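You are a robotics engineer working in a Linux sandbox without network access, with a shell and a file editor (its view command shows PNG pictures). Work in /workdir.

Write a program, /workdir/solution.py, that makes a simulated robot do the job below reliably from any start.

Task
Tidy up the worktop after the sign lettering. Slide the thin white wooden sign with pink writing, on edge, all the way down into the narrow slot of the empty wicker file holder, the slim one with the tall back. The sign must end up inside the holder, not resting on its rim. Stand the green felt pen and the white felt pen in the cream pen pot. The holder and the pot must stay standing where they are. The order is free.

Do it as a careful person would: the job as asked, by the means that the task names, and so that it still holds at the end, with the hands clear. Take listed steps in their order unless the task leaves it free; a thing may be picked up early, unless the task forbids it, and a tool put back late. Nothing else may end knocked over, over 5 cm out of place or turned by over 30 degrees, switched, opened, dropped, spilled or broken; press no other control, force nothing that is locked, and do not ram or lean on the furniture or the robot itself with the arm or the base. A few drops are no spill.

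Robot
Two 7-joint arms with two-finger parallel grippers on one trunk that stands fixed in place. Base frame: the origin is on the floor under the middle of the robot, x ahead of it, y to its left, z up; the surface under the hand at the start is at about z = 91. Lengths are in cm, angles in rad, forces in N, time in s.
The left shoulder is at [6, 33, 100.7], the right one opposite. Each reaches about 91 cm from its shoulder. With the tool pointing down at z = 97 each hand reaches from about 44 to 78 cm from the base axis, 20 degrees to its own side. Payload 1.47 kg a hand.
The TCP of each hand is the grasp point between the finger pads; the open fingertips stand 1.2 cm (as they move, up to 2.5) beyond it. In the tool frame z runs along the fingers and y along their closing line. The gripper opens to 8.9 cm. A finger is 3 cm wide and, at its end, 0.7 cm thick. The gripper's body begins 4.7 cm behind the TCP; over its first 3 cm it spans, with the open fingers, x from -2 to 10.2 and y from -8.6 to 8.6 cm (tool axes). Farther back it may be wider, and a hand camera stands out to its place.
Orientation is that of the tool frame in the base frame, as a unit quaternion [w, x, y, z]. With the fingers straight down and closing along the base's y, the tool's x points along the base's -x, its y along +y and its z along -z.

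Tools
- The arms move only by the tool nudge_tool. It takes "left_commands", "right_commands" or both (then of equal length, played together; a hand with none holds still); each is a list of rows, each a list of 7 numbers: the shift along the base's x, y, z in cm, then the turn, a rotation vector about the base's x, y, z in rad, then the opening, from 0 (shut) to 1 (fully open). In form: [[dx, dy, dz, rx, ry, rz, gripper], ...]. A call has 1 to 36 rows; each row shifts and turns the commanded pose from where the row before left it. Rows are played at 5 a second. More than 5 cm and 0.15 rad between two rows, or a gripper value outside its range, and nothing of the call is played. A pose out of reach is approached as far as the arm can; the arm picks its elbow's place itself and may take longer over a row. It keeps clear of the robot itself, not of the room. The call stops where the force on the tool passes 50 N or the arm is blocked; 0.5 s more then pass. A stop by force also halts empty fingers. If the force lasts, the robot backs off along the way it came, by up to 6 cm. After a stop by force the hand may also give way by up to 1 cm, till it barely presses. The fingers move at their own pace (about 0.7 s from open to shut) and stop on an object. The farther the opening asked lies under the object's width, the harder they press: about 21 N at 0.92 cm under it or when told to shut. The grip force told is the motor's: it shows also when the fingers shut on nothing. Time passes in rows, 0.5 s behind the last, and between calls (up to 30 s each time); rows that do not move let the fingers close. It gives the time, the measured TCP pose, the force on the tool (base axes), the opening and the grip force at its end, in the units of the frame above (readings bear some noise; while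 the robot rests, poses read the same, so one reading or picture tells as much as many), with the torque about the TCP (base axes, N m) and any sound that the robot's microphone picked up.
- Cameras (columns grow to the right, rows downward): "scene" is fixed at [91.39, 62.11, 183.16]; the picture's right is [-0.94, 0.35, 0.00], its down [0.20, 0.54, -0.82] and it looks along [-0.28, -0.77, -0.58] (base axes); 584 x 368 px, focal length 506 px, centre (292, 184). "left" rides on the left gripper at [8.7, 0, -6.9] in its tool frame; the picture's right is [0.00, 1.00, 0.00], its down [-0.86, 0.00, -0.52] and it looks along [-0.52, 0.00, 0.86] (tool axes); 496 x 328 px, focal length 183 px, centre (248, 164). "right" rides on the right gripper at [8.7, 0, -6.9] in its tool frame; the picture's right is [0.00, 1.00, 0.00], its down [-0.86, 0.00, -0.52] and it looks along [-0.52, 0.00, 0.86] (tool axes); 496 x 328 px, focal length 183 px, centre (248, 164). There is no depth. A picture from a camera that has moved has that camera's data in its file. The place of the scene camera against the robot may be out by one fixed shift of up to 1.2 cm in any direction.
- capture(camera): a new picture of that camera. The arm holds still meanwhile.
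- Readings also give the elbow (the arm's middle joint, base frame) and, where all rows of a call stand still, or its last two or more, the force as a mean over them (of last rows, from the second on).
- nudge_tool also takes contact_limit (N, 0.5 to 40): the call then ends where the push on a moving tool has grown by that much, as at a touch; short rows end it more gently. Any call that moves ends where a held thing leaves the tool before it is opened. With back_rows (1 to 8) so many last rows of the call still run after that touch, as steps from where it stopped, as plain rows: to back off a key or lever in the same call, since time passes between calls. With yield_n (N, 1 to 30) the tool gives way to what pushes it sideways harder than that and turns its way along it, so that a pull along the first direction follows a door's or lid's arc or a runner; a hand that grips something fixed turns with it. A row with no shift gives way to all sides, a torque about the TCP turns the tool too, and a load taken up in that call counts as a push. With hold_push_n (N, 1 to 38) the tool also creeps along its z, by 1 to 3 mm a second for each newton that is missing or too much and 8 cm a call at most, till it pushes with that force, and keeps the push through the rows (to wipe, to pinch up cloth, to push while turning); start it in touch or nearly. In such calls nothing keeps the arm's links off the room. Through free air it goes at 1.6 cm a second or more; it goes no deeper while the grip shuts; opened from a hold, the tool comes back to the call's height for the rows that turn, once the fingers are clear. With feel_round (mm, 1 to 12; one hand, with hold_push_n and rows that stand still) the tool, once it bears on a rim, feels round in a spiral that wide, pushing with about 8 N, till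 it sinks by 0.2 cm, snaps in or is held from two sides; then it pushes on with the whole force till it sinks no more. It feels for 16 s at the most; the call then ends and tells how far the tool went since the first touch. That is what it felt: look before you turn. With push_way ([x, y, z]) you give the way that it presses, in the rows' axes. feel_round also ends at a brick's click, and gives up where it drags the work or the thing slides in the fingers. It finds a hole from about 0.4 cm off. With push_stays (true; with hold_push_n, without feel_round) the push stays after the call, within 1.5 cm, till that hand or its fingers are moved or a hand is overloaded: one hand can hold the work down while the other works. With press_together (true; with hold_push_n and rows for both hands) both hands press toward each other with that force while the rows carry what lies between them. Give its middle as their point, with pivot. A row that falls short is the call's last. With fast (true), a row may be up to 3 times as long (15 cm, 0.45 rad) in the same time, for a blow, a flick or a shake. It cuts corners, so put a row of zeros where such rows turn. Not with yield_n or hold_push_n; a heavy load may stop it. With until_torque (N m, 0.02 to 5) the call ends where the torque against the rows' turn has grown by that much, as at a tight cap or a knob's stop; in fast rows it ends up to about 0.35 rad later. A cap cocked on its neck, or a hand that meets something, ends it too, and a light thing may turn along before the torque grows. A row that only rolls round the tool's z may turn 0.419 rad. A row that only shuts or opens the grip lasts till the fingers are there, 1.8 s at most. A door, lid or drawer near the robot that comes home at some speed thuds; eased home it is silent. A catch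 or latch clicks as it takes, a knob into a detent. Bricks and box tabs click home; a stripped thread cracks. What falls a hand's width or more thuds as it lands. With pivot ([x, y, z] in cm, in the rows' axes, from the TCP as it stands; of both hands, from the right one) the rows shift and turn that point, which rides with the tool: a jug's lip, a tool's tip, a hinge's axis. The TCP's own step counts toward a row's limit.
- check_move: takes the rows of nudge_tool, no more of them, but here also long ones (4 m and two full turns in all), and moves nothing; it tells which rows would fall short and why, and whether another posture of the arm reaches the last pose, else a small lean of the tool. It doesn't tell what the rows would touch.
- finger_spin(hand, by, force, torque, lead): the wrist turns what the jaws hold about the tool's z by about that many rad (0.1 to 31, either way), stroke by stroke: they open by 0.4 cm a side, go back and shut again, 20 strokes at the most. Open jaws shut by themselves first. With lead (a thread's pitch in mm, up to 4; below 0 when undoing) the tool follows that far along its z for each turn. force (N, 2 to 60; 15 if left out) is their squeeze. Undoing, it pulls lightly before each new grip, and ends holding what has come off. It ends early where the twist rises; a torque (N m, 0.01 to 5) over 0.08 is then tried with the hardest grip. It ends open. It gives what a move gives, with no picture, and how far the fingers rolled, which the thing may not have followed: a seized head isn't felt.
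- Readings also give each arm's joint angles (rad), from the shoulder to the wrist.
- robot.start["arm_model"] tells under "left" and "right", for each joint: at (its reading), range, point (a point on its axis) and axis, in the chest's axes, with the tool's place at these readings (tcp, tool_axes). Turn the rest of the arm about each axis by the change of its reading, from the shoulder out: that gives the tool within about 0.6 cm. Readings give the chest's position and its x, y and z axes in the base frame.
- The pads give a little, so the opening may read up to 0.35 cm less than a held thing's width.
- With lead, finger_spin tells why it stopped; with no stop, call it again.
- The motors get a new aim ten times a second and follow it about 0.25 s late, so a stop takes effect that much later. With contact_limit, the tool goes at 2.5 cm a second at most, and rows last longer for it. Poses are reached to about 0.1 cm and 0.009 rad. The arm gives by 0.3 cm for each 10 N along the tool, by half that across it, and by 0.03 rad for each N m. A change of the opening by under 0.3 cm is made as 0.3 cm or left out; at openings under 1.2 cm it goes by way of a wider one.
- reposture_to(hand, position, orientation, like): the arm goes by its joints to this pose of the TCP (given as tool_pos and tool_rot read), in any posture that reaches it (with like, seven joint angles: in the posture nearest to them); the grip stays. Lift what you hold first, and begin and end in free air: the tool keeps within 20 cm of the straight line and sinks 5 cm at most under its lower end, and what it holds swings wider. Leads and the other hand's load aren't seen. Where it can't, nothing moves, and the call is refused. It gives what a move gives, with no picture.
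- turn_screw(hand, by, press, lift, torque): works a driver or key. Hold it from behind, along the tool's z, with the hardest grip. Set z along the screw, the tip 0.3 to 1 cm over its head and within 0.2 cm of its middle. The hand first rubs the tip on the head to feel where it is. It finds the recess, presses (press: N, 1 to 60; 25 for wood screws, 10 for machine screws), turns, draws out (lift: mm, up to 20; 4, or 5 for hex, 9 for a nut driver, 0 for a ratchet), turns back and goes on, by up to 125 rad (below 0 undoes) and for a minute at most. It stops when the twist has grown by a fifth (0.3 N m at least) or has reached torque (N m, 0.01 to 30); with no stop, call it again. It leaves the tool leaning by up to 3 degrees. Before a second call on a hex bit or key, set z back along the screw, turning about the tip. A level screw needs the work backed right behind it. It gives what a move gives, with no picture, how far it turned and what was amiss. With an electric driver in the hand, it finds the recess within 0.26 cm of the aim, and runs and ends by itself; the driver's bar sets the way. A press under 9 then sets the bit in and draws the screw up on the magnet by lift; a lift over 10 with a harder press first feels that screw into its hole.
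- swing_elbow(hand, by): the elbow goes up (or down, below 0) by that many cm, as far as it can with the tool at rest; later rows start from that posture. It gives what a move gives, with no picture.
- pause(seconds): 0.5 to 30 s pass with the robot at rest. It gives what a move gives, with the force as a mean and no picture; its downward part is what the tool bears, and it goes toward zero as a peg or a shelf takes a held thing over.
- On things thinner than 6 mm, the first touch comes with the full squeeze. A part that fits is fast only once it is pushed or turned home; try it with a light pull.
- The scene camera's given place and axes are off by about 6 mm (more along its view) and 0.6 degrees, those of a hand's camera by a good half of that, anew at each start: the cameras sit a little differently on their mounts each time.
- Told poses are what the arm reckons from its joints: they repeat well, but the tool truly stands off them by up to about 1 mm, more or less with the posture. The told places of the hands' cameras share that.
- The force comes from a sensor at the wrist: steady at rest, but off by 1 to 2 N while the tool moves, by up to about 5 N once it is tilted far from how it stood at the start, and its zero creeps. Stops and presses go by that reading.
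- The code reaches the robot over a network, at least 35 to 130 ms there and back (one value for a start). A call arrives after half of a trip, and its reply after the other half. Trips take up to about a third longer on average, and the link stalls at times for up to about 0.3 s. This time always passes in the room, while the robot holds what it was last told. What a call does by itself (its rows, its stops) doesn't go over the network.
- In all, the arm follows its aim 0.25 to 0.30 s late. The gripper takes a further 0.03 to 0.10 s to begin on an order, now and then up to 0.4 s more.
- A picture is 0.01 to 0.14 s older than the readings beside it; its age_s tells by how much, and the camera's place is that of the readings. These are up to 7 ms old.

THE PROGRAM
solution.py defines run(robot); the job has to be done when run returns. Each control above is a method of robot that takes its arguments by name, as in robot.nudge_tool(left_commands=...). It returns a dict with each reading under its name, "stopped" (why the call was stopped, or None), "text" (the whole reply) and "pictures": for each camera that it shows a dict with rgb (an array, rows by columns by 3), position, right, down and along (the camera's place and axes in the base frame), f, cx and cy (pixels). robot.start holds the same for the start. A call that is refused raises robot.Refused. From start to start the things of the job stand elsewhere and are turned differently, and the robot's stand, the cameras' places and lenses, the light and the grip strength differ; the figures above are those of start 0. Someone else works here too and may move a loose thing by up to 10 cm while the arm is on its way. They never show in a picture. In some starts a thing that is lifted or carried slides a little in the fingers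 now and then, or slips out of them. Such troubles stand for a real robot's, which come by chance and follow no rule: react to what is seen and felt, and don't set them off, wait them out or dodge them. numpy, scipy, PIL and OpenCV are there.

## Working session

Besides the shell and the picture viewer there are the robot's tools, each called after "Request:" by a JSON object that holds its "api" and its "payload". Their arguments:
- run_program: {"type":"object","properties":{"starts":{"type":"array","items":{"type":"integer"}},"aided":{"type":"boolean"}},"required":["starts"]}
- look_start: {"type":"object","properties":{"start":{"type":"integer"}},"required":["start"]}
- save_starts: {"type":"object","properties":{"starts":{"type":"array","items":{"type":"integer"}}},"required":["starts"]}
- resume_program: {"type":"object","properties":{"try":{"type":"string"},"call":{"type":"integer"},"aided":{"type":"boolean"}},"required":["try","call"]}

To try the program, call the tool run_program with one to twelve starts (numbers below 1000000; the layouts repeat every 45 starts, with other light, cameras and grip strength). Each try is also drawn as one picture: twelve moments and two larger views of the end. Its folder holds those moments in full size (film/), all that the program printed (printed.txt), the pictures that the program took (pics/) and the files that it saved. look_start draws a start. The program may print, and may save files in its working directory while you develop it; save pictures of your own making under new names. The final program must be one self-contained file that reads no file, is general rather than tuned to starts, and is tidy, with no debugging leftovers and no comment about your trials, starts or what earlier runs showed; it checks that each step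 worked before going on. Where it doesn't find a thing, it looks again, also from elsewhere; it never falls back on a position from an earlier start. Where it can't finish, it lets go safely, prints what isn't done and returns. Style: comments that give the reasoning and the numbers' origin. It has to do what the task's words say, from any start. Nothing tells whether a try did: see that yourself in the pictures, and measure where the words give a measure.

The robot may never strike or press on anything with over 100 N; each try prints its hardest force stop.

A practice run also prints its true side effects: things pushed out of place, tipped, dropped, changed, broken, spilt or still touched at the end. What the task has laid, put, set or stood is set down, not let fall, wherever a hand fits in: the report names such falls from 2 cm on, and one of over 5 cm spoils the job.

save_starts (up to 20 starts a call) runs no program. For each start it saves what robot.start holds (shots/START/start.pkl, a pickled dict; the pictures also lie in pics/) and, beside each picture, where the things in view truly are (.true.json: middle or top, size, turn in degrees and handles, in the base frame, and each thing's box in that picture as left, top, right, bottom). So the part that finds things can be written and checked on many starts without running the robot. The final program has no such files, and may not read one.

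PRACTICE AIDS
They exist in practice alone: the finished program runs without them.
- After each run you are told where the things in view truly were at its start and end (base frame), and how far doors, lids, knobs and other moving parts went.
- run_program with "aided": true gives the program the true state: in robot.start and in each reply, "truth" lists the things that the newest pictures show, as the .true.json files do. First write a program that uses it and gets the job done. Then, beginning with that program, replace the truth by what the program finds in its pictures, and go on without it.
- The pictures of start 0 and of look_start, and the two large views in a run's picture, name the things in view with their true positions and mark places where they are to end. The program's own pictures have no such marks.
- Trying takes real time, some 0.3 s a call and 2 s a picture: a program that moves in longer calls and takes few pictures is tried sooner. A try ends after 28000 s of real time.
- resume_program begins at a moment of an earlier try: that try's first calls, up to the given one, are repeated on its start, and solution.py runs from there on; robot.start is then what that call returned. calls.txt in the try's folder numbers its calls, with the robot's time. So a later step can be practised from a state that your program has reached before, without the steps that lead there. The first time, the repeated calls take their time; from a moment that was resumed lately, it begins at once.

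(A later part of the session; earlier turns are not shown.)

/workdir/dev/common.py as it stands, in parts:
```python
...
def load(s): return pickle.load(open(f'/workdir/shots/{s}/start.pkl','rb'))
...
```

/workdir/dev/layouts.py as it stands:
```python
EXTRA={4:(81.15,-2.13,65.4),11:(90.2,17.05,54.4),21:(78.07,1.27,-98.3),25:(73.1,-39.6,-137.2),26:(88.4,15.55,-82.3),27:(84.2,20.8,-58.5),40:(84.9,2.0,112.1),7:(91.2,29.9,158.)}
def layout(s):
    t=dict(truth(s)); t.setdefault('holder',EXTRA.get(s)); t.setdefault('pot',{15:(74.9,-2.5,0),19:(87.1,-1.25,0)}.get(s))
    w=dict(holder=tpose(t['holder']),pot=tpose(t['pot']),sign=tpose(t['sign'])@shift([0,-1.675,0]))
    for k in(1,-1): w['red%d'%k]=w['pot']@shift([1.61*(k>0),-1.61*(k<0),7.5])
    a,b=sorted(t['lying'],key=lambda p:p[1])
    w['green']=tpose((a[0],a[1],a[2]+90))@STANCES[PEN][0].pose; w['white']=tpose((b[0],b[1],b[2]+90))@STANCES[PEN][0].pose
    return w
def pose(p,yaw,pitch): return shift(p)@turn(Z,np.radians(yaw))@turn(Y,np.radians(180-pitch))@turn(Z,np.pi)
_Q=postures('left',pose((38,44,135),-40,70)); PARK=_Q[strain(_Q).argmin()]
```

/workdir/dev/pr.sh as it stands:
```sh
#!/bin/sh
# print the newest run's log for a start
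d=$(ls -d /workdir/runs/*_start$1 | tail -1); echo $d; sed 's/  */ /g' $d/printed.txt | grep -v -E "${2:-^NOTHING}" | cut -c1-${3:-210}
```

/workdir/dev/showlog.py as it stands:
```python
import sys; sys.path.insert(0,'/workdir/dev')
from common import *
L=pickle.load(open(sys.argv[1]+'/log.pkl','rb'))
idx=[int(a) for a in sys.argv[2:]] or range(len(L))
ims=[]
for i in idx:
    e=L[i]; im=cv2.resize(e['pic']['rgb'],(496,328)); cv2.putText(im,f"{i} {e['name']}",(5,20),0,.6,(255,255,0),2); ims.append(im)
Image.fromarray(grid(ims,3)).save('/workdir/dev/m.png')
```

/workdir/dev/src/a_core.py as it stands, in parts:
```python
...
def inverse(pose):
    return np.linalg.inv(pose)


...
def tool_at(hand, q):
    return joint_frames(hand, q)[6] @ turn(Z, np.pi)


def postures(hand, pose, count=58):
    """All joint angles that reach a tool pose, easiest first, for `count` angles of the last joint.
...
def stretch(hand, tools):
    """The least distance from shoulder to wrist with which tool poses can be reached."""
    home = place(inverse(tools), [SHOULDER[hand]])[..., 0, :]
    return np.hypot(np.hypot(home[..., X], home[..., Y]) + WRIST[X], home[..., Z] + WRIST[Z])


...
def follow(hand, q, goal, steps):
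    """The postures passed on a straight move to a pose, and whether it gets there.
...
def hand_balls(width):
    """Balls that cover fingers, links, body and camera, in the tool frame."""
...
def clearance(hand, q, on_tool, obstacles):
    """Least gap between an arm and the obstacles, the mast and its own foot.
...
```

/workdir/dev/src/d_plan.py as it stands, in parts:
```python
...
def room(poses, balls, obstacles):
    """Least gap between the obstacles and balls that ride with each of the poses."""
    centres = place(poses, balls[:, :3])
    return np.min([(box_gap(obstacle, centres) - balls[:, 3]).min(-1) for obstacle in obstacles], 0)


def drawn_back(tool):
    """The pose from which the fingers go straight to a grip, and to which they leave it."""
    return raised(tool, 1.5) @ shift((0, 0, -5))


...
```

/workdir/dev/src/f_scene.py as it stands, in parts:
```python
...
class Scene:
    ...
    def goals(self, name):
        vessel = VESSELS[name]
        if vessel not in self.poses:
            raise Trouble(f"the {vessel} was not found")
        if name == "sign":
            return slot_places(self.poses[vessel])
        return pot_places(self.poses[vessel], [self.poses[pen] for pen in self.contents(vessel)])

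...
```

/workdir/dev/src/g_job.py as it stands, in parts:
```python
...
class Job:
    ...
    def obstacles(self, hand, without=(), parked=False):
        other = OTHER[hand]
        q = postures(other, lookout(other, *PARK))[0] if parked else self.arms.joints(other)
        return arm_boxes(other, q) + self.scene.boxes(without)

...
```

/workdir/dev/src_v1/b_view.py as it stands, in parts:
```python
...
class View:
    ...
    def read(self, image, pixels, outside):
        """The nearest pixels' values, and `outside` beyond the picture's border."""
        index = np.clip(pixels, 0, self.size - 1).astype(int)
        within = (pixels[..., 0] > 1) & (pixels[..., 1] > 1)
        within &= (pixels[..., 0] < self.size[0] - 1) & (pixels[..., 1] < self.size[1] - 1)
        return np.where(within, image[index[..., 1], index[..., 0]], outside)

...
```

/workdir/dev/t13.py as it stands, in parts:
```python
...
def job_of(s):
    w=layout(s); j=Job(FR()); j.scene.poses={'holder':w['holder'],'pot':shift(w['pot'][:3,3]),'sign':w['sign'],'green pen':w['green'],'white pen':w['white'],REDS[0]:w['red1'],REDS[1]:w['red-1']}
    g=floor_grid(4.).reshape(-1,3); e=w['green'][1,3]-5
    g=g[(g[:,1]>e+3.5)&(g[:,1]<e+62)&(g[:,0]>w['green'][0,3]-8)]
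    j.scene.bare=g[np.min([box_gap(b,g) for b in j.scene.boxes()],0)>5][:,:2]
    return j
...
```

```bash
cd /workdir; cat > dev/t17.py <<'E'
__name__='x'
exec(open('/workdir/dev/t13.py').read())
j=job_of(11); S=j.scene
for k in('green pen','white pen'): del S.poses[k]
obs=j.obstacles('left',['sign'],True)
for g in j.grips['sign']:
    for P in S.goals('sign'):
        lo,hi=P.low@g.pose,P.high@g.pose
        if max(stretch('left',lo),stretch('left',hi))<64.9:
            b=hand_balls(g.loose); q=postures('left',lo); qh=postures('left',hi)
            msg=''
            if len(q):
                up,ok=follow('left',q,np.array([hi]*len(q)),4); out,ok2=follow('left',q,np.array([drawn_back(lo)]*len(q)),2)
                msg=(clearance('left',q,b,obs).max().round(1),ok.sum(),ok2.sum(),q[0],up[0,-1])
            print(g.held,g.pose[:3,2],g.pose[:3,0],stretch('left',lo).round(1),stretch('left',hi).round(1),room(lo[None],b,obs),len(q),len(qh),msg)
E
python dev/t17.py | sed 's/np.float64//g; s/array//g; s/np.int64//g'
```

```text
2.7 [ 0.   -0.98  0.17] [ 0.   -0.17 -0.98] 62.9 63.6 [-0.49] 23 22 ((-2.0), (22), (20), ([ 0.35,  1.09,  0.26,  0.84, -2.13,  1.26, -1.15]), ([ 0.3 ,  0.97,  0.32,  0.73, -2.09,  1.07, -1.36]))
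2.7 [ 0.   -1.   -0.04] [ 0.    0.04 -1.  ] 63.2 64.8 [-0.61] 24 0 ((-0.6), (0), (22), ([ 0.79,  1.22, -1.04,  0.82, -0.69,  0.72, -1.45]), ([ 0.6 ,  1.12, -0.92,  0.5 , -0.57,  0.76, -1.79]))
0.4 [-0.87 -0.31 -0.39] [-0.5   0.54  0.68] 59.7 64.5 [-2.19] 51 9 ((-2.2), (29), (49), ([ 0.1 ,  0.82,  0.16,  1.08, -1.24,  0.22,  0.45]), ([ 0.16,  0.94,  0.36,  0.57, -0.95,  0.64, -0.01]))
0.4 [-0.87 -0.31 -0.39] [-0.5   0.54  0.68] 59.1 63.6 [-3.42] 46 23 ((-3.4), (40), (44), ([ 0.  ,  0.82,  0.26,  1.12, -1.15,  0.1 ,  0.25]), ([ 0.05,  0.87,  0.47,  0.73, -0.92,  0.52, -0.12]))
0.4 [-0.87 -0.31 -0.39] [-0.5   0.54  0.68] 58.9 63.7 [-4.89] 44 19 ((-4.9), (38), (42), ([ 0.11,  0.75,  0.18,  1.16,  1.1 ,  0.24, -2.05]), ([ 0.15,  0.81, -0.03,  0.74,  0.82,  0.63, -1.63]))
0.4 [-0.87 -0.31 -0.39] [-0.5   0.54  0.68] 59.3 64.3 [-5.04] 38 10 ((-5.0), (27), (38), ([-0.05,  0.78,  0.38,  1.16,  0.93,  0.29, -2.05]), ([ 0.04,  0.88,  0.18,  0.63,  0.67,  0.71, -1.65]))
0.4 [-0.87 -0.31 -0.39] [-0.5   0.54  0.68] 58.7 63.1 [-4.54] 44 20 ((-4.5), (42), (40), ([ 0.28,  0.76, -0.04,  1.15,  1.18,  0.16, -1.95]), ([ 0.3 ,  0.79, -0.26,  0.81,  0.91,  0.54, -1.54]))
0.6 [-0.82  0.   -0.57] [-0.57  0.    0.82] 53.5 57.1 [-3.38] 48 37 ((-3.4), (45), (48), ([ 0.24,  0.6 , -0.04,  1.5 ,  1.08,  0.18, -1.15]), ([ 0.5 ,  0.52, -0.42,  1.35,  0.69,  0.4 , -0.57]))
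0.6 [-0.82  0.   -0.57] [-0.57  0.    0.82] 53.1 57.0 [-3.13] 65 42 ((-3.1), (43), (62), ([ 0.42,  0.62, -0.23,  1.51,  1.13,  0.14, -1.05]), ([ 0.68,  0.57, -0.65,  1.36,  0.73,  0.4 , -0.46]))
0.6 [-0.82  0.   -0.57] [-0.57  0.    0.82] 54.4 57.7 [-3.61] 46 37 ((-3.6), (42), (46), ([ 0.05,  0.61,  0.14,  1.47,  1.  ,  0.27, -1.25]), ([ 0.25,  0.51, -0.15,  1.31,  0.67,  0.46, -0.73]))
0.6 [-0.82  0.   -0.57] [-0.57  0.    0.82] 57.8 63.5 [-3.61] 32 20 ((-3.6), (31), (32), ([-0.19,  0.73,  0.34,  1.3 ,  0.82,  0.54, -1.35]), ([-0.13,  0.81,  0.25,  0.79,  0.62,  0.95, -1.07]))
0.6 [ 0.82  0.   -0.57] [-0.57  0.   -0.82] 53.5 57.1 [-2.63] 31 32 ((-2.6), (24), (29), ([ 0.31,  0.61, -0.14,  1.49,  1.16,  0.21,  1.95]), ([ 0.55,  0.54, -0.49,  1.34,  0.75,  0.42,  2.54]))
0.6 [ 0.82  0.   -0.57] [-0.57  0.   -0.82] 53.1 57.0 [-2.61] 62 34 ((-2.6), (30), (58), ([ 0.49,  0.63, -0.33,  1.5 ,  1.21,  0.18,  2.05]), ([ 0.72,  0.59, -0.72,  1.35,  0.8 ,  0.42,  2.65]))
0.6 [ 0.82  0.   -0.57] [-0.57  0.   -0.82] 54.4 57.7 [-2.58] 32 24 ((-2.6), (23), (32), ([0.13, 0.61, 0.03, 1.46, 1.09, 0.31, 1.85]), ([ 0.32,  0.52, -0.24,  1.3 ,  0.74,  0.48,  2.38]))
0.6 [ 0.82  0.   -0.57] [-0.57  0.   -0.82] 57.8 63.5 [-2.58] 36 18 ((-2.6), (35), (32), ([-0.11,  0.72,  0.22,  1.28,  0.92,  0.58,  1.75]), ([-0.09,  0.81,  0.14,  0.78,  0.72,  0.97,  2.05]))
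0.6 [-0.98  0.   -0.17] [-0.17  0.    0.98] 51.2 52.7 [-2.44] 142 182 ((-2.4), (133), (138), ([-0.06,  0.81,  0.12,  1.63, -0.51, -0.72,  0.25]), ([ 0.  ,  0.56,  0.12,  1.62, -0.42, -0.45,  0.28]))
0.6 [-0.98  0.   -0.17] [-0.17  0.    0.98] 51.3 52.6 [-2.34] 141 181 ((-2.3), (135), (136), ([ 0.07,  0.78,  0.03,  1.69, -0.28, -0.73,  0.15]), ([ 0.21,  0.54, -0.04,  1.66, -0.08, -0.45,  0.09]))
0.6 [-0.98  0.   -0.17] [-0.17  0.    0.98] 51.6 53.0 [-2.44] 163 187 ((-2.4), (152), (161), ([-0.03,  0.9 , -0.07,  1.42, -0.87, -0.79,  0.65]), ([-0.05,  0.65,  0.  ,  1.38, -1.07, -0.52,  0.92]))
0.6 [-0.98  0.   -0.17] [-0.17  0.    0.98] 57.2 61.6 [-2.44] 35 29 ((-2.4), (35), (35), ([-0.52,  0.94,  0.77,  1.29,  1.22,  0.59, -2.05]), ([-0.41,  0.88,  0.66,  0.98,  0.98,  0.81, -1.63]))
0.6 [-0.98  0.   -0.17] [-0.17  0.    0.98] 59.3 63.9 [-2.34] 29 20 ((-2.3), (26), (29), ([-0.48,  1.  ,  0.7 ,  1.16,  1.11,  0.74, -1.95]), ([-0.33,  1.03,  0.6 ,  0.7 ,  0.89,  1.  , -1.53]))
0.6 [-0.98  0.   -0.17] [-0.17  0.    0.98] 54.7 58.7 [-2.44] 45 38 ((-2.4), (45), (45), ([ 0.15,  0.73, -0.26,  1.43,  2.  ,  0.91, -2.15]), ([ 0.13,  0.68, -0.32,  1.19,  1.74,  0.98, -1.78]))
0.6 [ 0.98  0.   -0.17] [-0.17  0.   -0.98] 51.2 52.7 [-2.44] 145 179 ((-2.5), (132), (138), ([ 0.38,  0.91, -0.58,  1.55, -0.55, -0.88, -2.35]), ([ 0.41,  0.64, -0.56,  1.5 , -0.77, -0.57, -2.18]))
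0.6 [ 0.98  0.   -0.17] [-0.17  0.   -0.98] 51.3 52.6 [-2.34] 134 178 ((-2.5), (126), (132), ([ 0.54,  0.92, -0.72,  1.63, -0.39, -0.85, -2.35]), ([ 0.59,  0.64, -0.72,  1.58, -0.57, -0.52, -2.26]))
0.6 [ 0.98  0.   -0.17] [-0.17  0.   -0.98] 51.6 53.0 [-2.44] 164 187 ((-2.5), (154), (154), ([ 0.11,  0.92, -0.31,  1.39, -0.83, -0.87, -2.35]), ([ 0.12,  0.68, -0.28,  1.33, -1.07, -0.61, -2.05]))
0.6 [ 0.98  0.   -0.17] [-0.17  0.   -0.98] 57.2 61.6 [-2.44] 39 30 ((-2.5), (38), (39), ([-0.16,  0.81,  0.13,  1.28,  1.67,  0.89,  1.05]), ([-0.13,  0.81,  0.06,  0.96,  1.44,  1.02,  1.44]))
0.6 [ 0.98  0.   -0.17] [-0.17  0.   -0.98] 59.3 63.9 [-2.34] 33 17 ((-2.5), (27), (33), ([-0.36,  0.94,  0.46,  1.15,  1.32,  0.85,  1.15]), ([-0.26,  1.01,  0.37,  0.68,  1.1 ,  1.06,  1.58]))
0.6 [ 0.98  0.   -0.17] [-0.17  0.   -0.98] 54.7 58.7 [-2.44] 49 36 ((-2.5), (49), (49), ([-0.03,  0.71,  0.01,  1.42,  1.89,  0.8 ,  0.95]), ([-0.02,  0.67, -0.05,  1.18,  1.61,  0.88,  1.35]))
2.7 [ 0.   -0.98  0.17] [0.   0.17 0.98] 62.9 63.6 [-0.49] 20 23 ((-2.0), (19), (18), ([ 0.26,  1.12,  0.49,  0.85, -2.3 ,  1.33,  1.95]), ([ 0.22,  0.99,  0.55,  0.74, -2.26,  1.14,  1.74]))
2.7 [ 0.   -1.   -0.04] [ 0.   -0.04  1.  ] 63.2 64.8 [-0.61] 22 0 ((-0.6), (0), (18), ([ 0.81,  1.25, -1.14,  0.83, -0.56,  0.69,  1.65]), ([ 0.63,  1.14, -1.02,  0.51, -0.46,  0.74,  1.32]))
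0.4 [-0.87 -0.31 -0.39] [ 0.5  -0.54 -0.68] 59.7 64.5 [-2.95] 32 8 ((-2.9), (14), (30), ([ 0.79,  1.05, -0.92,  1.09,  1.13,  0.18,  2.05]), ([ 0.6 ,  1.11, -1.23,  0.58,  0.88,  0.62,  2.58]))
0.4 [-0.87 -0.31 -0.39] [ 0.5  -0.54 -0.68] 59.1 63.6 [-3.42] 32 19 ((-3.4), (29), (31), ([ 0.7 ,  0.95, -0.72,  1.1 ,  1.31,  0.16,  1.65]), ([ 0.64,  1.02, -1.09,  0.73,  0.97,  0.53,  2.29]))
0.4 [-0.87 -0.31 -0.39] [ 0.5  -0.54 -0.68] 58.9 63.7 [-4.89] 41 18 ((-4.9), (36), (41), ([0.19, 0.75, 0.04, 1.15, 1.22, 0.29, 1.05]), ([ 0.2 ,  0.82, -0.15,  0.73,  0.93,  0.66,  1.49]))
0.4 [-0.87 -0.31 -0.39] [ 0.5  -0.54 -0.68] 59.3 64.3 [-5.04] 43 11 ((-5.0), (30), (41), ([0.01, 0.77, 0.28, 1.15, 1.03, 0.32, 1.05]), ([0.08, 0.88, 0.09, 0.62, 0.76, 0.73, 1.48]))
0.4 [-0.87 -0.31 -0.39] [ 0.5  -0.54 -0.68] 58.7 63.1 [-4.54] 42 22 ((-4.5), (41), (38), ([ 0.37,  0.77, -0.19,  1.14,  1.31,  0.21,  1.15]), ([ 0.35,  0.8 , -0.39,  0.8 ,  1.02,  0.57,  1.58]))
0.6 [-0.82  0.   -0.57] [ 0.57  0.   -0.82] 53.5 57.1 [-2.63] 31 32 ((-2.6), (24), (29), ([ 0.31,  0.61, -0.14,  1.49,  1.16,  0.21,  1.95]), ([ 0.55,  0.54, -0.49,  1.34,  0.75,  0.42,  2.54]))
0.6 [-0.82  0.   -0.57] [ 0.57  0.   -0.82] 53.1 57.0 [-2.61] 62 34 ((-2.6), (30), (58), ([ 0.49,  0.63, -0.33,  1.5 ,  1.21,  0.18,  2.05]), ([ 0.72,  0.59, -0.72,  1.35,  0.8 ,  0.42,  2.65]))
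0.6 [-0.82  0.   -0.57] [ 0.57  0.   -0.82] 54.4 57.7 [-2.58] 32 24 ((-2.6), (23), (32), ([0.13, 0.61, 0.03, 1.46, 1.09, 0.31, 1.85]), ([ 0.32,  0.52, -0.24,  1.3 ,  0.74,  0.48,  2.38]))
0.6 [-0.82  0.   -0.57] [ 0.57  0.   -0.82] 57.8 63.5 [-2.58] 36 18 ((-2.6), (35), (32), ([-0.11,  0.72,  0.22,  1.28,  0.92,  0.58,  1.75]), ([-0.09,  0.81,  0.14,  0.78,  0.72,  0.97,  2.05]))
0.6 [ 0.82  0.   -0.57] [0.57 0.   0.82] 53.5 57.1 [-3.38] 48 37 ((-3.4), (45), (48), ([ 0.24,  0.6 , -0.04,  1.5 ,  1.08,  0.18, -1.15]), ([ 0.5 ,  0.52, -0.42,  1.35,  0.69,  0.4 , -0.57]))
0.6 [ 0.82  0.   -0.57] [0.57 0.   0.82] 53.1 57.0 [-3.13] 65 42 ((-3.1), (43), (62), ([ 0.42,  0.62, -0.23,  1.51,  1.13,  0.14, -1.05]), ([ 0.68,  0.57, -0.65,  1.36,  0.73,  0.4 , -0.46]))
0.6 [ 0.82  0.   -0.57] [0.57 0.   0.82] 54.4 57.7 [-3.61] 46 37 ((-3.6), (42), (46), ([ 0.05,  0.61,  0.14,  1.47,  1.  ,  0.27, -1.25]), ([ 0.25,  0.51, -0.15,  1.31,  0.67,  0.46, -0.73]))
0.6 [ 0.82  0.   -0.57] [0.57 0.   0.82] 57.8 63.5 [-3.61] 32 20 ((-3.6), (31), (32), ([-0.19,  0.73,  0.34,  1.3 ,  0.82,  0.54, -1.35]), ([-0.13,  0.81,  0.25,  0.79,  0.62,  0.95, -1.07]))
0.6 [-0.98  0.   -0.17] [ 0.17  0.   -0.98] 51.2 52.7 [-2.44] 145 179 ((-2.5), (132), (138), ([ 0.38,  0.91, -0.58,  1.55, -0.55, -0.88, -2.35]), ([ 0.41,  0.64, -0.56,  1.5 , -0.77, -0.57, -2.18]))
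0.6 [-0.98  0.   -0.17] [ 0.17  0.   -0.98] 51.3 52.6 [-2.34] 134 178 ((-2.5), (126), (132), ([ 0.54,  0.92, -0.72,  1.63, -0.39, -0.85, -2.35]), ([ 0.59,  0.64, -0.72,  1.58, -0.57, -0.52, -2.26]))
0.6 [-0.98  0.   -0.17] [ 0.17  0.   -0.98] 51.6 53.0 [-2.44] 164 187 ((-2.5), (154), (154), ([ 0.11,  0.92, -0.31,  1.39, -0.83, -0.87, -2.35]), ([ 0.12,  0.68, -0.28,  1.33, -1.07, -0.61, -2.05]))
0.6 [-0.98  0.   -0.17] [ 0.17  0.   -0.98] 57.2 61.6 [-2.44] 39 30 ((-2.5), (38), (39), ([-0.16,  0.81,  0.13,  1.28,  1.67,  0.89,  1.05]), ([-0.13,  0.81,  0.06,  0.96,  1.44,  1.02,  1.44]))
0.6 [-0.98  0.   -0.17] [ 0.17  0.   -0.98] 59.3 63.9 [-2.34] 33 17 ((-2.5), (27), (33), ([-0.36,  0.94,  0.46,  1.15,  1.32,  0.85,  1.15]), ([-0.26,  1.01,  0.37,  0.68,  1.1 ,  1.06,  1.58]))
0.6 [-0.98  0.   -0.17] [ 0.17  0.   -0.98] 54.7 58.7 [-2.44] 49 36 ((-2.5), (49), (49), ([-0.03,  0.71,  0.01,  1.42,  1.89,  0.8 ,  0.95]), ([-0.02,  0.67, -0.05,  1.18,  1.61,  0.88,  1.35]))
0.6 [ 0.98  0.   -0.17] [0.17 0.   0.98] 51.2 52.7 [-2.44] 142 182 ((-2.4), (133), (138), ([-0.06,  0.81,  0.12,  1.63, -0.51, -0.72,  0.25]), ([ 0.  ,  0.56,  0.12,  1.62, -0.42, -0.45,  0.28]))
0.6 [ 0.98  0.   -0.17] [0.17 0.   0.98] 51.3 52.6 [-2.34] 141 181 ((-2.3), (135), (136), ([ 0.07,  0.78,  0.03,  1.69, -0.28, -0.73,  0.15]), ([ 0.21,  0.54, -0.04,  1.66, -0.08, -0.45,  0.09]))
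0.6 [ 0.98  0.   -0.17] [0.17 0.   0.98] 51.6 53.0 [-2.44] 163 187 ((-2.4), (152), (161), ([-0.03,  0.9 , -0.07,  1.42, -0.87, -0.79,  0.65]), ([-0.05,  0.65,  0.  ,  1.38, -1.07, -0.52,  0.92]))
0.6 [ 0.98  0.   -0.17] [0.17 0.   0.98] 57.2 61.6 [-2.44] 35 29 ((-2.4), (35), (35), ([-0.52,  0.94,  0.77,  1.29,  1.22,  0.59, -2.05]), ([-0.41,  0.88,  0.66,  0.98,  0.98,  0.81, -1.63]))
0.6 [ 0.98  0.   -0.17] [0.17 0.   0.98] 59.3 63.9 [-2.34] 29 20 ((-2.3), (26), (29), ([-0.48,  1.  ,  0.7 ,  1.16,  1.11,  0.74, -1.95]), ([-0.33,  1.03,  0.6 ,  0.7 ,  0.89,  1.  , -1.53]))
0.6 [ 0.98  0.   -0.17] [0.17 0.   0.98] 54.7 58.7 [-2.44] 45 38 ((-2.4), (45), (45), ([ 0.15,  0.73, -0.26,  1.43,  2.  ,  0.91, -2.15]), ([ 0.13,  0.68, -0.32,  1.19,  1.74,  0.98, -1.78]))
```

Request:
{"api": "run_program", "payload": {"starts": [2,6,42], "aided": true}}

```text
start 2: the program ran to its end; ended at 296 s after 276 calls; force stops 0; side effects: plaque L is still touched; picture: runs/020_start2/film.png
truly, at the start (base frame, cm): felt pen middle [55.5, -16.0, 91.5], turned 0.0 degrees; band pot top [69.8, -0.3, 91.4], turned 153.0 degrees; felt pen middle [52.0, -12.1, 91.5], turned 0.0 degrees; wooden plaque middle [79.1, 29.5, 98.7], turned 123.0 degrees; leaflet basket top [53.9, 27.4, 91.6], turned -77.0 degrees; leaflet basket middle [53.9, 27.4, 105.8], turned -77.0 degrees; felt pen middle [68.4, 0.4, 98.5], turned -117.0 degrees; felt pen middle [70.5, 1.1, 98.5], turned -117.0 degrees; pen pot middle [69.8, -0.3, 96.0], turned 153.0 degrees
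truly, at the end (base frame, cm): felt pen middle [69.3, -3.2, 98.5], turned 117.0 degrees; band pot top [69.9, -0.5, 91.4], turned 151.0 degrees; felt pen middle [72.3, -1.7, 98.4], turned 4.0 degrees; wooden plaque middle [51.9, 28.6, 113.1], turned 32.0 degrees; leaflet basket top [53.9, 27.4, 91.6], turned -77.0 degrees; leaflet basket middle [53.9, 27.4, 105.8], turned -77.0 degrees; felt pen middle [68.5, 0.3, 98.5], turned -119.0 degrees; felt pen middle [70.7, 0.9, 98.5], turned -119.0 degrees; pen pot middle [69.9, -0.5, 96.0], turned 151.0 degrees
truly, parts that move: peninsula cupboard door turns from 0 (shut) to 88 (open) degrees: 0 at the start, 0 to 0 on the way, 0 at the end
  ERR [-0.06 -0.14  0.  ] true yaw -77.0 tilt 0
[276|295] find pot 0.97 <[69.84 -0.72 91.  ] x[ 1.   -0.05  0.  ] z[0. 0. 1.]> [0.97 0.89 0.23]  ERR [-0.06 -0.22  0.  ] true yaw 151.0 tilt 0
[276|295] inpot red pen 1 0.36 [ 70.64   1.08 105.6 ]  TRUE ['[69.3, -3.2, 98.5] y117.0 t9', '[72.3, -1.7, 98.4] y4.0 t169', '[68.5, 0.3, 98.5] y-119.0 t0', '[70.7, 0.9, 98.5] y-119.0 t0']
[276|295] inpot red pen 2 0.32 [ 67.24  -1.12 105.6 ]  TRUE ['[69.3, -3.2, 98.5] y117.0 t9', '[72.3, -1.7, 98.4] y4.0 t169', '[68.5, 0.3, 98.5] y-119.0 t0', '[70.7, 0.9, 98.5] y-119.0 t0']
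[276|295] inpot green pen 0.65 [ 69.24  -4.92 105.6 ]  TRUE ['[69.3, -3.2, 98.5] y117.0 t9', '[72.3, -1.7, 98.4] y4.0 t169', '[68.5, 0.3, 98.5] y-119.0 t0', '[70.7, 0.9, 98.5] y-119.0 t0']
[276|295] inpot white pen 0.76 [ 73.04  -3.12 105.6 ]  TRUE ['[69.3, -3.2, 98.5] y117.0 t9', '[72.3, -1.7, 98.4] y4.0 t169', '[68.5, 0.3, 98.5] y-119.0 t0', '[70.7, 0.9, 98.5] y-119.0 t0']
RESULT {'white pen', 'green pen'}
cpu 26 pics 105                                                                                                                                                                                                                                                                                                                                                                                                                                                                                                                                                                                                                                                                                                                                                                                                                                                                                                                                                                                                                                                                                                                                                                                                                                                                                                                                                                                                                                                                                                                                                              .

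start 6: the program ran to its end; ended at 1358 s after 982 calls; force stops 0; side effects: pen on the floor; picture: runs/020_start6/film.png
truly, at the start (base frame, cm): felt pen middle [55.5, -16.0, 91.5], turned 0.0 degrees; band pot top [82.0, -3.0, 91.4], turned 77.0 degrees; felt pen middle [52.0, -12.1, 91.5], turned 0.0 degrees; wooden plaque middle [77.6, 24.0, 98.7], turned 125.0 degrees; leaflet basket middle [53.0, 13.2, 105.8], turned -42.0 degrees
truly, at the end (base frame, cm): band pot top [82.0, -3.0, 91.4], turned 77.0 degrees; felt pen middle [79.3, -3.6, 98.5], turned 116.0 degrees; wooden plaque middle [90.2, 35.0, 93.0], turned 159.0 degrees
truly, parts that move: peninsula cupboard door turns from 0 (shut) to 88 (open) degrees: 0 at the start, 0 to 0 on the way, 0 at the end
955|1319] inpot white pen 0.56 [ 78.93  -4.72 105.6 ]  TRUE ['[79.3, -3.6, 98.5] y116.0 t8']
[982|1357] find holder 0.94 <[53.08 13.27 91.  ] x[ 0.75 -0.66  0.  ] z[0. 0. 1.]> [0.94 0.87 0.5 ]
[982|1357] find pot 1.00 <[82.13 -2.92 91.  ] x[ 1. -0.  0.] z[0. 0. 1.]> [1.   0.93 0.35]
[982|1357] find sign 0.96 <[87.72 27.99 91.3 ] x[-0.94  0.35  0.  ] z[0.35 0.94 0.  ]> [0.96 0.89 0.56]  ERR [ 0.19  0.18 -0.03] true yaw 159.0 tilt 90
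[982|1357] inpot red pen 1 0.69 [ 83.93  -3.32 105.6 ]  TRUE ['[79.3, -3.6, 98.5] y116.0 t8']
[982|1357] inpot red pen 2 0.67 [ 82.33  -1.32 105.6 ]  TRUE ['[79.3, -3.6, 98.5] y116.0 t8']
[982|1357] find green pen 0.00 <[85.88 27.67 91.55] x[-0.  0. -1.] z[-0.94  0.34  0.  ]> [0. 0. 0.]  ERR [ 6.58 31.27 -6.95] true yaw 116.0 tilt 8
[982|1357] inpot green pen 0.02 [ 80.13  -4.92 105.6 ]  TRUE ['[79.3, -3.6, 98.5] y116.0 t8']
[982|1357] inpot white pen 0.65 [ 78.53  -4.52 105.6 ]  TRUE ['[79.3, -3.6, 98.5] y116.0 t8']
RESULT {'white pen'}
cpu 313 pics 281                                                                                                                                                                                                                                                                                                                                                                                                                                                                                                                                                                                                                                                                                                                                                                                                                                                                                                                                                                                                                                                                                                                                                                                                                                                                                                                                                                                                                                                                                                                                                              .

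start 42: the program ran to its end; ended at 228 s after 182 calls; force stops 0; side effects: none; picture: runs/020_start42/film.png
truly, at the start (base frame, cm): felt pen middle [55.5, -16.0, 91.5], turned 0.0 degrees; band pot top [79.8, -2.6, 91.4], turned -118.0 degrees; felt pen middle [52.0, -12.1, 91.5], turned 0.0 degrees; wooden plaque middle [75.8, 17.6, 98.7], turned 28.0 degrees; leaflet basket top [53.5, 3.3, 91.6], turned -88.0 degrees; leaflet basket middle [53.5, 3.3, 105.8], turned -88.0 degrees
truly, at the end (base frame, cm): felt pen middle [80.3, -4.5, 98.1], turned -149.0 degrees; band pot top [79.8, -2.6, 91.4], turned -118.0 degrees; felt pen middle [78.6, -4.9, 98.4], turned 121.0 degrees; wooden plaque middle [52.5, 4.8, 99.3], turned 15.0 degrees
truly, parts that move: peninsula cupboard door turns from 0 (shut) to 88 (open) degrees: 0 at the start, 0 to 0 on the way, 0 at the end
  ERR [-0.16 -0.05 -0.04] true yaw 15.0 tilt 1
[149|185] find holder 0.87 <[53.31  3.34 91.  ] x[ 0.02 -1.    0.  ] z[0. 0. 1.]> [0.87 0.8  0.36]  ERR [-0.19  0.04  0.  ] true yaw -88.0 tilt 0
[182|227] find holder 0.94 <[53.26  3.28 91.  ] x[ 0.03 -1.    0.  ] z[0. 0. 1.]> [0.94 0.87 0.83]
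[182|227] find pot 0.96 <[79.6  -2.59 91.  ] x[1. 0. 0.] z[0. 0. 1.]> [0.96 0.89 0.35]
[182|227] inholder 0.68 [[ 53.26   3.28 100.1 ]]
[182|227] inpot red pen 1 0.72 [ 78.    -1.79 105.6 ]  TRUE ['[80.3, -4.5, 98.1] y-149.0 t23', '[78.6, -4.9, 98.4] y121.0 t15']
[182|227] inpot red pen 2 0.56 [ 79.    -3.79 105.6 ]  TRUE ['[80.3, -4.5, 98.1] y-149.0 t23', '[78.6, -4.9, 98.4] y121.0 t15']
[182|227] inpot green pen 0.26 [ 80.4   -7.19 105.6 ]  TRUE ['[80.3, -4.5, 98.1] y-149.0 t23', '[78.6, -4.9, 98.4] y121.0 t15']
[182|227] inpot white pen 0.32 [ 75.4   -0.59 105.6 ]  TRUE ['[80.3, -4.5, 98.1] y-149.0 t23', '[78.6, -4.9, 98.4] y121.0 t15']
RESULT {'green pen', 'white pen', 'sign'}
cpu 15 pics 62                                                                                                                                                                                                                                                                                                                                                                                                                                                                                                                                                                                                                                                                                                                                                                                                                                                                                                                                                                                                                                                                                                                                                                                                                                                                                                                                                                                                                                                                                                                                                              .
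```

```bash
cd /workdir; dev/pr.sh 2 'find holder|find pot|inpot|find .* pen|find sign' 200 | tail -n +11 | head -40; echo;  dev/pr.sh 6 'find holder|find pot|inpot|find white' 220 | head -36
```

```text
[89|102] hold white pen 0.64 <[ 51.97 -12.46 96.34] x[ 0.01 -0.02 -1. ] z[-0.01 1. -0.02]> 17 [0.32 0.02] ERR [-0.03 -0.36 -0.06] true yaw 0.0 tilt 89
[89|102] plan2 2.54 True [-0.17 0.95 0.62 0.8 1.14 1.36 -1.55] [72.35 -1.28 98.45]
[97|108] hold white pen 0.59 <[ 72.48 -1.75 114.11] x[-0.05 1. -0.02] z[0.09 0.02 1. ]> 17 [0.54 0.06] ERR [-0.02 -0.15 -0.19] true yaw 3.0 tilt 173
 stopped: stopped in row 9 (right hand): the force on the tool changed by as much as was asked; the commanded pose now l
[100|119] down white pen True <[72.46 -1.36 98.2 ] x[-0.05 1. 0.04] z[ 0.11 -0.03 0.99]> [ 0.02 -0. -0.25] [0.8, -3.0, -4.1] ERR [ 0.06 -0.06 -0.3 ] true yaw 3.0 tilt 171
[105|123] plan 10.59 left 0.40 [ 0.26 -0.6 -0.76] [ 0.66 0.84 -0.84 0.78 -0.04 1.37 -0.77] [ 0.94 -0.75 -0.7 2.09 -0.26 0.97 -2.19]
[123|142] shut sign 0.40 [-0.3, 0.2, 0.1] TRUE ['[79.2, 29.6, 98.7] y124.0 t1']
[127|144] hold sign 0.90 <[80.47 30.47 95.68] x[-0.55 0.83 0.01] z[ 0. -0.01 1. ]> 1 [0.41 0.01] ERR [ 0.1 -0.21 -0.36] true yaw 123.0 tilt 0
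[127|144] plan2 2.57 True [ 0.95 -0.75 -0.7 2.08 -0.26 0.99 -2.19] [53.28 27.19 91.6 ]
[138|157] hold sign 0.23 <[ 52.82 27.04 105.09] x[0.84 0.54 0.02] z[-0.02 -0.01 1. ]> 17 [0.2 0.02] ERR [-0.11 -0.22 -0.35] true yaw 32.0 tilt 0
The sign: the sign does not show in the hand.
[138|157] TROUBLE sign TRUE ['[51.9, 28.6, 113.1] y32.0 t0']
[159|177] hold sign 0.26 <[ 52.87 26.88 104.9 ] x[0.84 0.54 0.01] z[-0.01 -0.01 1. ]> 17 [0.41 0.02] ERR [-0.03 -0.35 -0.54] true yaw 32.0 tilt 0
The sign: the sign does not show in the hand.
[159|177] TROUBLE sign TRUE ['[51.9, 28.6, 113.1] y32.0 t0']
[179|196] hold sign 0.24 <[ 52.88 27.02 105.03] x[0.84 0.55 0.03] z[-0.02 -0.01 1. ]> 17 [0.35 0.04] ERR [-0.1 -0.27 -0.42] true yaw 32.0 tilt 0
The sign: the sign does not show in the hand.
[179|196] TROUBLE sign TRUE ['[51.9, 28.6, 113.1] y32.0 t0']
[199|216] hold sign 0.23 <[ 52.84 26.89 104.92] x[0.84 0.53 0.01] z[-0.01 -0. 1. ]> 17 [0.39 0.02] ERR [-0.03 -0.32 -0.53] true yaw 32.0 tilt 0
The sign: the sign does not show in the hand.
[199|216] TROUBLE sign TRUE ['[51.9, 28.6, 113.1] y32.0 t0']
[219|236] hold sign 0.24 <[ 52.87 27.01 105.04] x[0.84 0.54 0.02] z[-0.02 -0.01 1. ]> 17 [0.31 0.03] ERR [-0.1 -0.26 -0.41] true yaw 32.0 tilt 0
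The sign: the sign does not show in the hand.
[219|236] TROUBLE sign TRUE ['[51.9, 28.6, 113.1] y32.0 t0']
[239|256] hold sign 0.24 <[ 52.88 27.02 105.05] x[0.84 0.54 0.02] z[-0.02 -0.01 1. ]> 17 [0.32 0.03] ERR [-0.11 -0.26 -0.4 ] true yaw 32.0 tilt 0
The sign: the sign does not show in the hand.
[239|256] TROUBLE sign TRUE ['[51.9, 28.6, 113.1] y32.0 t0']
[259|276] hold sign 0.24 <[ 52.87 27.02 105.05] x[0.84 0.54 0.02] z[-0.02 -0.01 1. ]> 17 [0.33 0.03] ERR [-0.11 -0.26 -0.4 ] true yaw 32.0 tilt 0
The sign: the sign does not show in the hand.
[259|276] TROUBLE sign TRUE ['[51.9, 28.6, 113.1] y32.0 t0']
RESULT {'white pen', 'green pen'}
cpu 26 pics 105 .

/workdir/runs/020_start6
[39|45] find sign 0.90 <[79.02 25.02 91. ] x[-0.58 0.82 0. ] z[0. 0. 1.]> [0.9 0.56 0.55] ERR [ 0.06 0.05 -0.04] true yaw 125.0 tilt 0
[39|45] find green pen 0.96 <[ 55.59 -15.72 91.55] x[-0. 0. -1.] z[-0. 1. 0.]> [0.96 0.93 0.78] ERR [0.09 0.28 0.05] true yaw 0.0 tilt 89
[39|45] plan 1.68 right 1.00 [ 0.97 0. -0.25] [-0.02 0.08 0.11 1.87 0.26 1.18 1.56] [ 0.09 0.47 0.25 1.58 -0.35 -0.31 0.27]
[48|60] find green pen 0.87 <[ 55.52 -15.82 91.55] x[-0. 0. -1.] z[ 0. -1. -0.]> [0.87 0.8 0.8 ] ERR [0.02 0.18 0.05] true yaw 0.0 tilt 89
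[53|63] find green pen 0.87 <[ 55.49 -15.79 91.55] x[-0. 0. -1.] z[ 0. -1. -0.]> [0.87 0.8 0.75] ERR [-0.01 0.21 0.05] true yaw 0.0 tilt 89
[54|65] shut green pen 1.09 [0.3, 0.0, 0.1] TRUE ['[55.6, -16.0, 91.5] y0.0 t89', '[52.0, -12.1, 91.5] y0.0 t89', '[83.6, -3.4, 98.5] y167.0 t0', '[82.4, -1.4, 98.5] y167.0 t0']
[58|67] hold green pen 0.92 <[ 55.54 -15.73 96.59] x[ 0.01 0. -1. ] z[-0. -1. -0.]> 1 [0.15 0.01] ERR [ 0.04 0.27 -0.01] true yaw 1.0 tilt 89
[58|67] plan2 0.89 True [ 0.1 0.46 0.27 1.59 -0.22 -0.32 0.13] [80.82 -5.19 98.45]
 stopped: stopped (right hand): the held thing left the tool; the commanded pose is now the measured one
The green pen: it slipped out of the fingers.
[59|70] TROUBLE green pen TRUE ['[69.6, -43.7, 6.2] y77.0 t53', '[52.0, -12.1, 91.5] y0.0 t89', '[83.6, -3.4, 98.5] y167.0 t0', '[82.4, -1.4, 98.5] y167.0 t0']
[64|74] find green pen 0.01 <[81.17 40.68 91.55] x[ 0. -0. -1.] z[ 0.74 -0.67 0. ]> [0. 0.01 0. ] ERR [-1.23 42.08 -6.95] true yaw 167.0 tilt 0
[91|104] find sign 0.97 <[79.04 24.99 91. ] x[-0.58 0.81 0. ] z[0. 0. 1.]> [0.97 0.9 0.55] ERR [ 0.07 0.01 -0.04] true yaw 125.0 tilt 0
[91|104] find green pen 0.00 <[74.38 34.08 91.55] x[ 0. 0. -1.] z[0.58 0.81 0. ]> [0. 0. 0.] ERR [22.38 46.18 0.05] true yaw 0.0 tilt 89
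[118|135] find sign 0.96 <[79.02 24.99 91. ] x[-0.58 0.81 0. ] z[0. 0. 1.]> [0.96 0.89 0.55] ERR [ 0.06 0.02 -0.04] true yaw 125.0 tilt 0
[118|135] find green pen 0.00 <[78.55 23.7 91.55] x[-0. 0. -1.] z[-0.6 0.8 0. ]> [0. 0. 0.] ERR [26.55 35.8 0.05] true yaw 0.0 tilt 89
[118|135] plan 2.00 right 1.00 [ 0.97 0. -0.25] [-0.64 -0.04 0.8 1.99 0.3 1.15 1.62] [ 0.12 0.45 0.23 1.62 -0.34 -0.36 0.18]
[133|155] shut white pen 1.09 [0.2, -0.1, 0.1] TRUE ['[52.1, -12.1, 91.5] y0.0 t89', '[82.4, -1.4, 98.5] y167.0 t0', '[83.6, -3.4, 98.5] y167.0 t0']
[137|157] hold white pen 0.79 <[ 51.98 -11.87 96.69] x[ 0. -0.02 -1. ] z[-0. -1. 0.02]> 1 [0.05 0.02] ERR [-0.02 0.13 0.09] true yaw 0.0 tilt 89
[137|157] plan2 1.02 True [ 0.13 0.44 0.24 1.61 -0.34 -0.32 0.18] [79.6 -3.61 98.45]
[145|163] hold white pen 0.93 <[ 79.79 -3.53 113.86] x[0.89 0.46 0.06] z[-0.07 0.01 1. ]> 1 [0.22 0.06] ERR [ 0.09 -0.03 -0.14] true yaw 117.0 tilt 4
 stopped: stopped in row 9 (right hand): the force on the tool changed by as much as was asked; the commanded pose now l
[148|174] down white pen True <[79.6 -3.55 98.35] x[0.88 0.45 0.12] z[-0.11 -0.04 0.99]> [ 0.02 -0.01 -0.11] [0.1, -0.7, 0.1] ERR [ 0.1 0.05 -0.15] true yaw 116.0 tilt 7
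[153|178] plan 6.65 left 0.40 [-0.87 -0.31 -0.39] [-0.26 0.48 0.01 1.49 -1.76 -0.79 0.66] [ 0.94 0.27 -0.01 1.41 -1.12 1.83 1.07]
[166|193] find sign 0.95 <[79.01 25.02 91. ] x[-0.58 0.82 0. ] z[0. 0. 1.]> [0.95 0.88 0.85] ERR [ 0.04 0.06 -0.04] true yaw 125.0 tilt 0
[171|197] find sign 0.90 <[78.99 25.02 91. ] x[-0.58 0.82 0. ] z[0. 0. 1.]> [0.9 0.83 0.74] ERR [ 0.02 0.06 -0.04] true yaw 125.0 tilt 0
[172|199] shut sign 0.40 [0.9, -0.3, -0.1] TRUE ['[77.7, 24.1, 98.7] y125.0 t0']
[176|201] hold sign 0.99 <[79.13 25.11 96.11] x[-0.58 0.82 0.01] z[-0. -0.01 1. ]> 1 [0.21 0.02] ERR [0.04 0.06 0.05] true yaw 125.0 tilt 0
[176|201] plan2 5.08 True [ 1.06 0.27 -0.17 1.42 -1.08 1.8 1.07] [52.72 12.86 91.6 ]
 stopped: stopped (left hand): the held thing left the tool; the commanded pose is now the measured one
The sign: it slipped out of the fingers.
[179|206] TROUBLE sign TRUE ['[90.2, 35.0, 93.0] y159.0 t90']
[183|208] find sign 0.83 <[87.75 28.13 91.3 ] x[-0.94 0.34 0. ] z[0.34 0.94 0. ]> [0.27 0.83 0.6 ] ERR [ 0.19 0.32 -0.03] true yaw 159.0 tilt 90
[211|244] find sign 0.99 <[87.74 28. 91.3 ] x[-0.94 0.35 0. ] z[0.35 0.94 0. ]> [0.99 0.92 0.57] ERR [ 0.21 0.18 -0.03] true yaw 159.0 tilt 90
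[211|244] find green pen 0.00 <[85.5 28. 91.55] x[-0. 0. -1.] z[-0.95 0.31 0. ]> [0. 0. 0.] ERR [ 6.2 31.6 -6.95] true yaw 116.0 tilt 8
```

View /workdir/runs/020_start2/film.png

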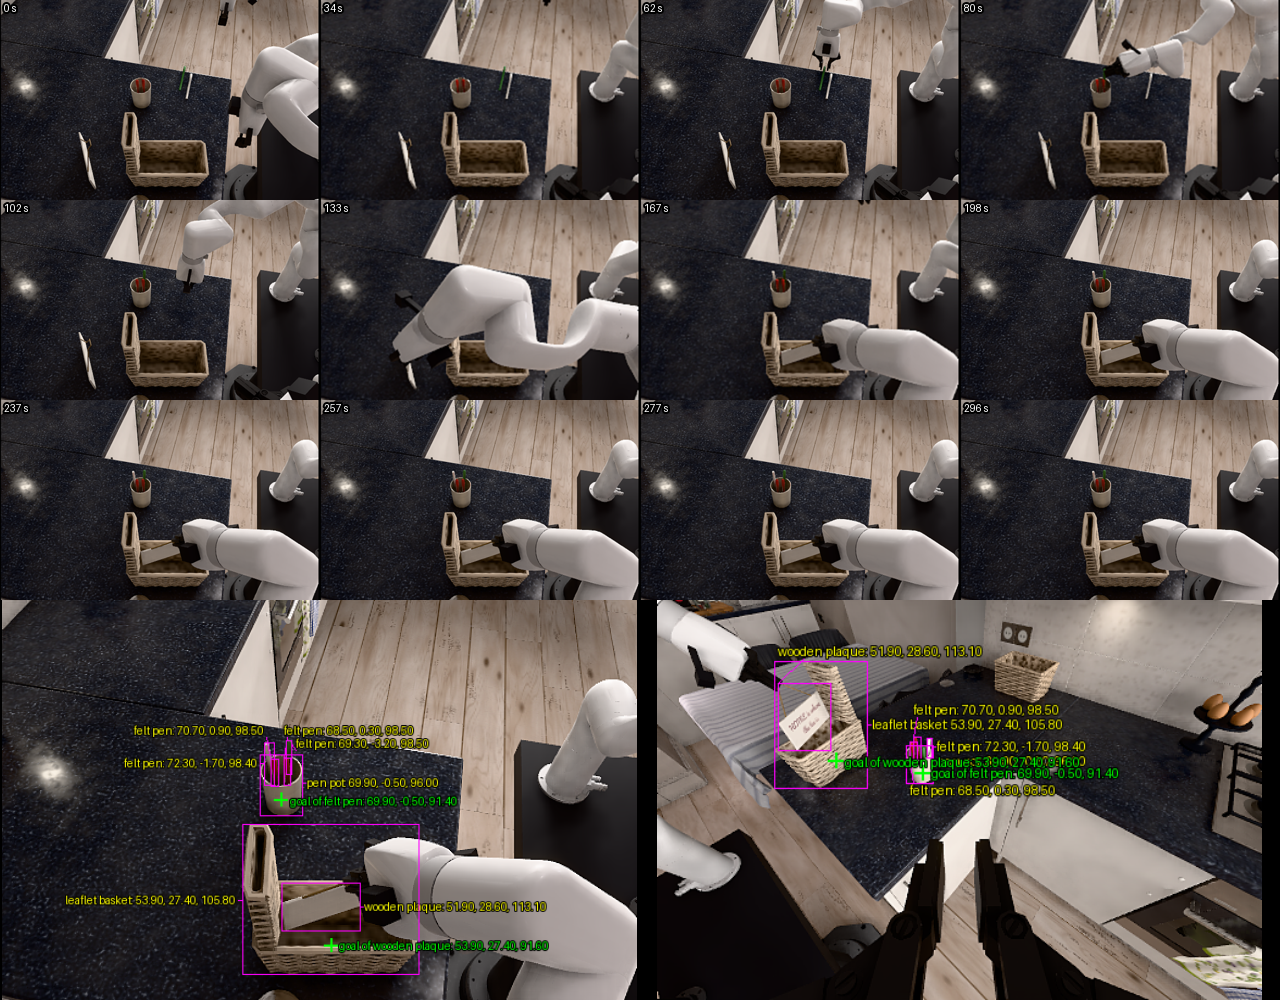

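```bash
cd /workdir; cat > dev/t21.py <<'E'
exec(open('/workdir/dev/lib.py').read())
L=pickle.load(open('runs/020_start6/log.pkl','rb'))
for i,e in enumerate(L[:24]):
    if e['name']=='right' and e['call']>50: print(i,e['call'],e['st']['t'],e['st']['right_tool_pos'],e['st']['right_joint angles'])
q0=np.array([e for e in L if e['call']==58][0]['st']['right_joint angles']); q1=np.array([0.1,0.46,0.27,1.59,-0.22,-0.32,0.13])
T0=tool_at('right',q0); c=inverse(T0)@[55.5,-15.8,96.6,1]
for q in np.linspace(q0,q1,11): T=tool_at('right',q); print(T[:3,3],(T@c)[:3])
E
python dev/t21.py; dev/pr.sh 6 'find|inpot' 220 | tail -n +19 | head -22; python dev/showlog.py runs/020_start6 16 18 19 21
```

```text
15 53 63.3 [55.61, -22.11, 93.87] [0.073, 0.136, 0.049, 1.981, 0.283, 1.019, 1.541]
18 58 67.2 [55.57, -22.11, 98.96] [0.07, 0.089, 0.045, 1.89, 0.265, 1.15, 1.567]
21 64 74.1 [62.33, -19.74, 110.65] [0.108, 0.058, 0.086, 1.7, 0.129, 1.025, 1.265]
22 68 79.5 [44.06, -23.99, 126.99] [0.199, -0.009, 0.154, 1.14, -0.187, 2.063, 1.838]
23 72 83.5 [47.99, -16.04, 131.97] [0.014, -0.6, 0.344, 1.981, -0.176, 0.834, 0.45]
[ 55.61 -22.15  98.98] [ 55.5 -15.8  96.6]
[ 59.74 -21.79  99.52] [ 59.13 -15.61  96.79]
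[ 63.66 -21.09 100.57] [ 62.62 -15.21  97.36]
[ 67.28 -20.04 102.08] [ 65.95 -14.59  98.28]
[ 70.5  -18.65 104.  ] [ 69.08 -13.73  99.56]
[ 73.24 -16.95 106.27] [ 71.97 -12.65 101.19]
[ 75.45 -15.   108.82] [ 74.56 -11.35 103.18]
[ 77.06 -12.87 111.57] [ 76.8   -9.86 105.51]
[ 78.03 -10.64 114.47] [ 78.61  -8.22 108.16]
[ 78.35  -8.4  117.42] [ 79.92  -6.5  111.1 ]
[ 78.03  -6.26 120.34] [ 80.68  -4.77 114.29]
[176|201] plan2 5.08 True [ 1.06 0.27 -0.17 1.42 -1.08 1.8 1.07] [52.72 12.86 91.6 ]
 stopped: stopped (left hand): the held thing left the tool; the commanded pose is now the measured one
The sign: it slipped out of the fingers.
[179|206] TROUBLE sign TRUE ['[90.2, 35.0, 93.0] y159.0 t90']
The green pen: it was not found.
[238|278] TROUBLE green pen TRUE ['[79.3, -3.6, 98.5] y116.0 t8']
The sign: no grip serves to bring it there.
[301|361] TROUBLE sign TRUE ['[90.2, 35.0, 93.0] y159.0 t90']
The green pen: it was not found.
[363|451] TROUBLE green pen TRUE ['[79.3, -3.6, 98.5] y116.0 t8']
The sign: no grip serves to bring it there.
[424|535] TROUBLE sign TRUE ['[90.2, 35.0, 93.0] y159.0 t90']
The green pen: it was not found.
[487|626] TROUBLE green pen TRUE ['[79.3, -3.6, 98.5] y116.0 t8']
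The sign: no grip serves to bring it there.
[549|711] TROUBLE sign TRUE ['[90.2, 35.0, 93.0] y159.0 t90']
The green pen: it was not found.
[611|801] TROUBLE green pen TRUE ['[79.3, -3.6, 98.5] y116.0 t8']
The sign: no grip serves to bring it there.
[672|892] TROUBLE sign TRUE ['[90.2, 35.0, 93.0] y159.0 t90']
The green pen: it was not found.
[734|993] TROUBLE green pen TRUE ['[79.3, -3.6, 98.5] y116.0 t8']
```

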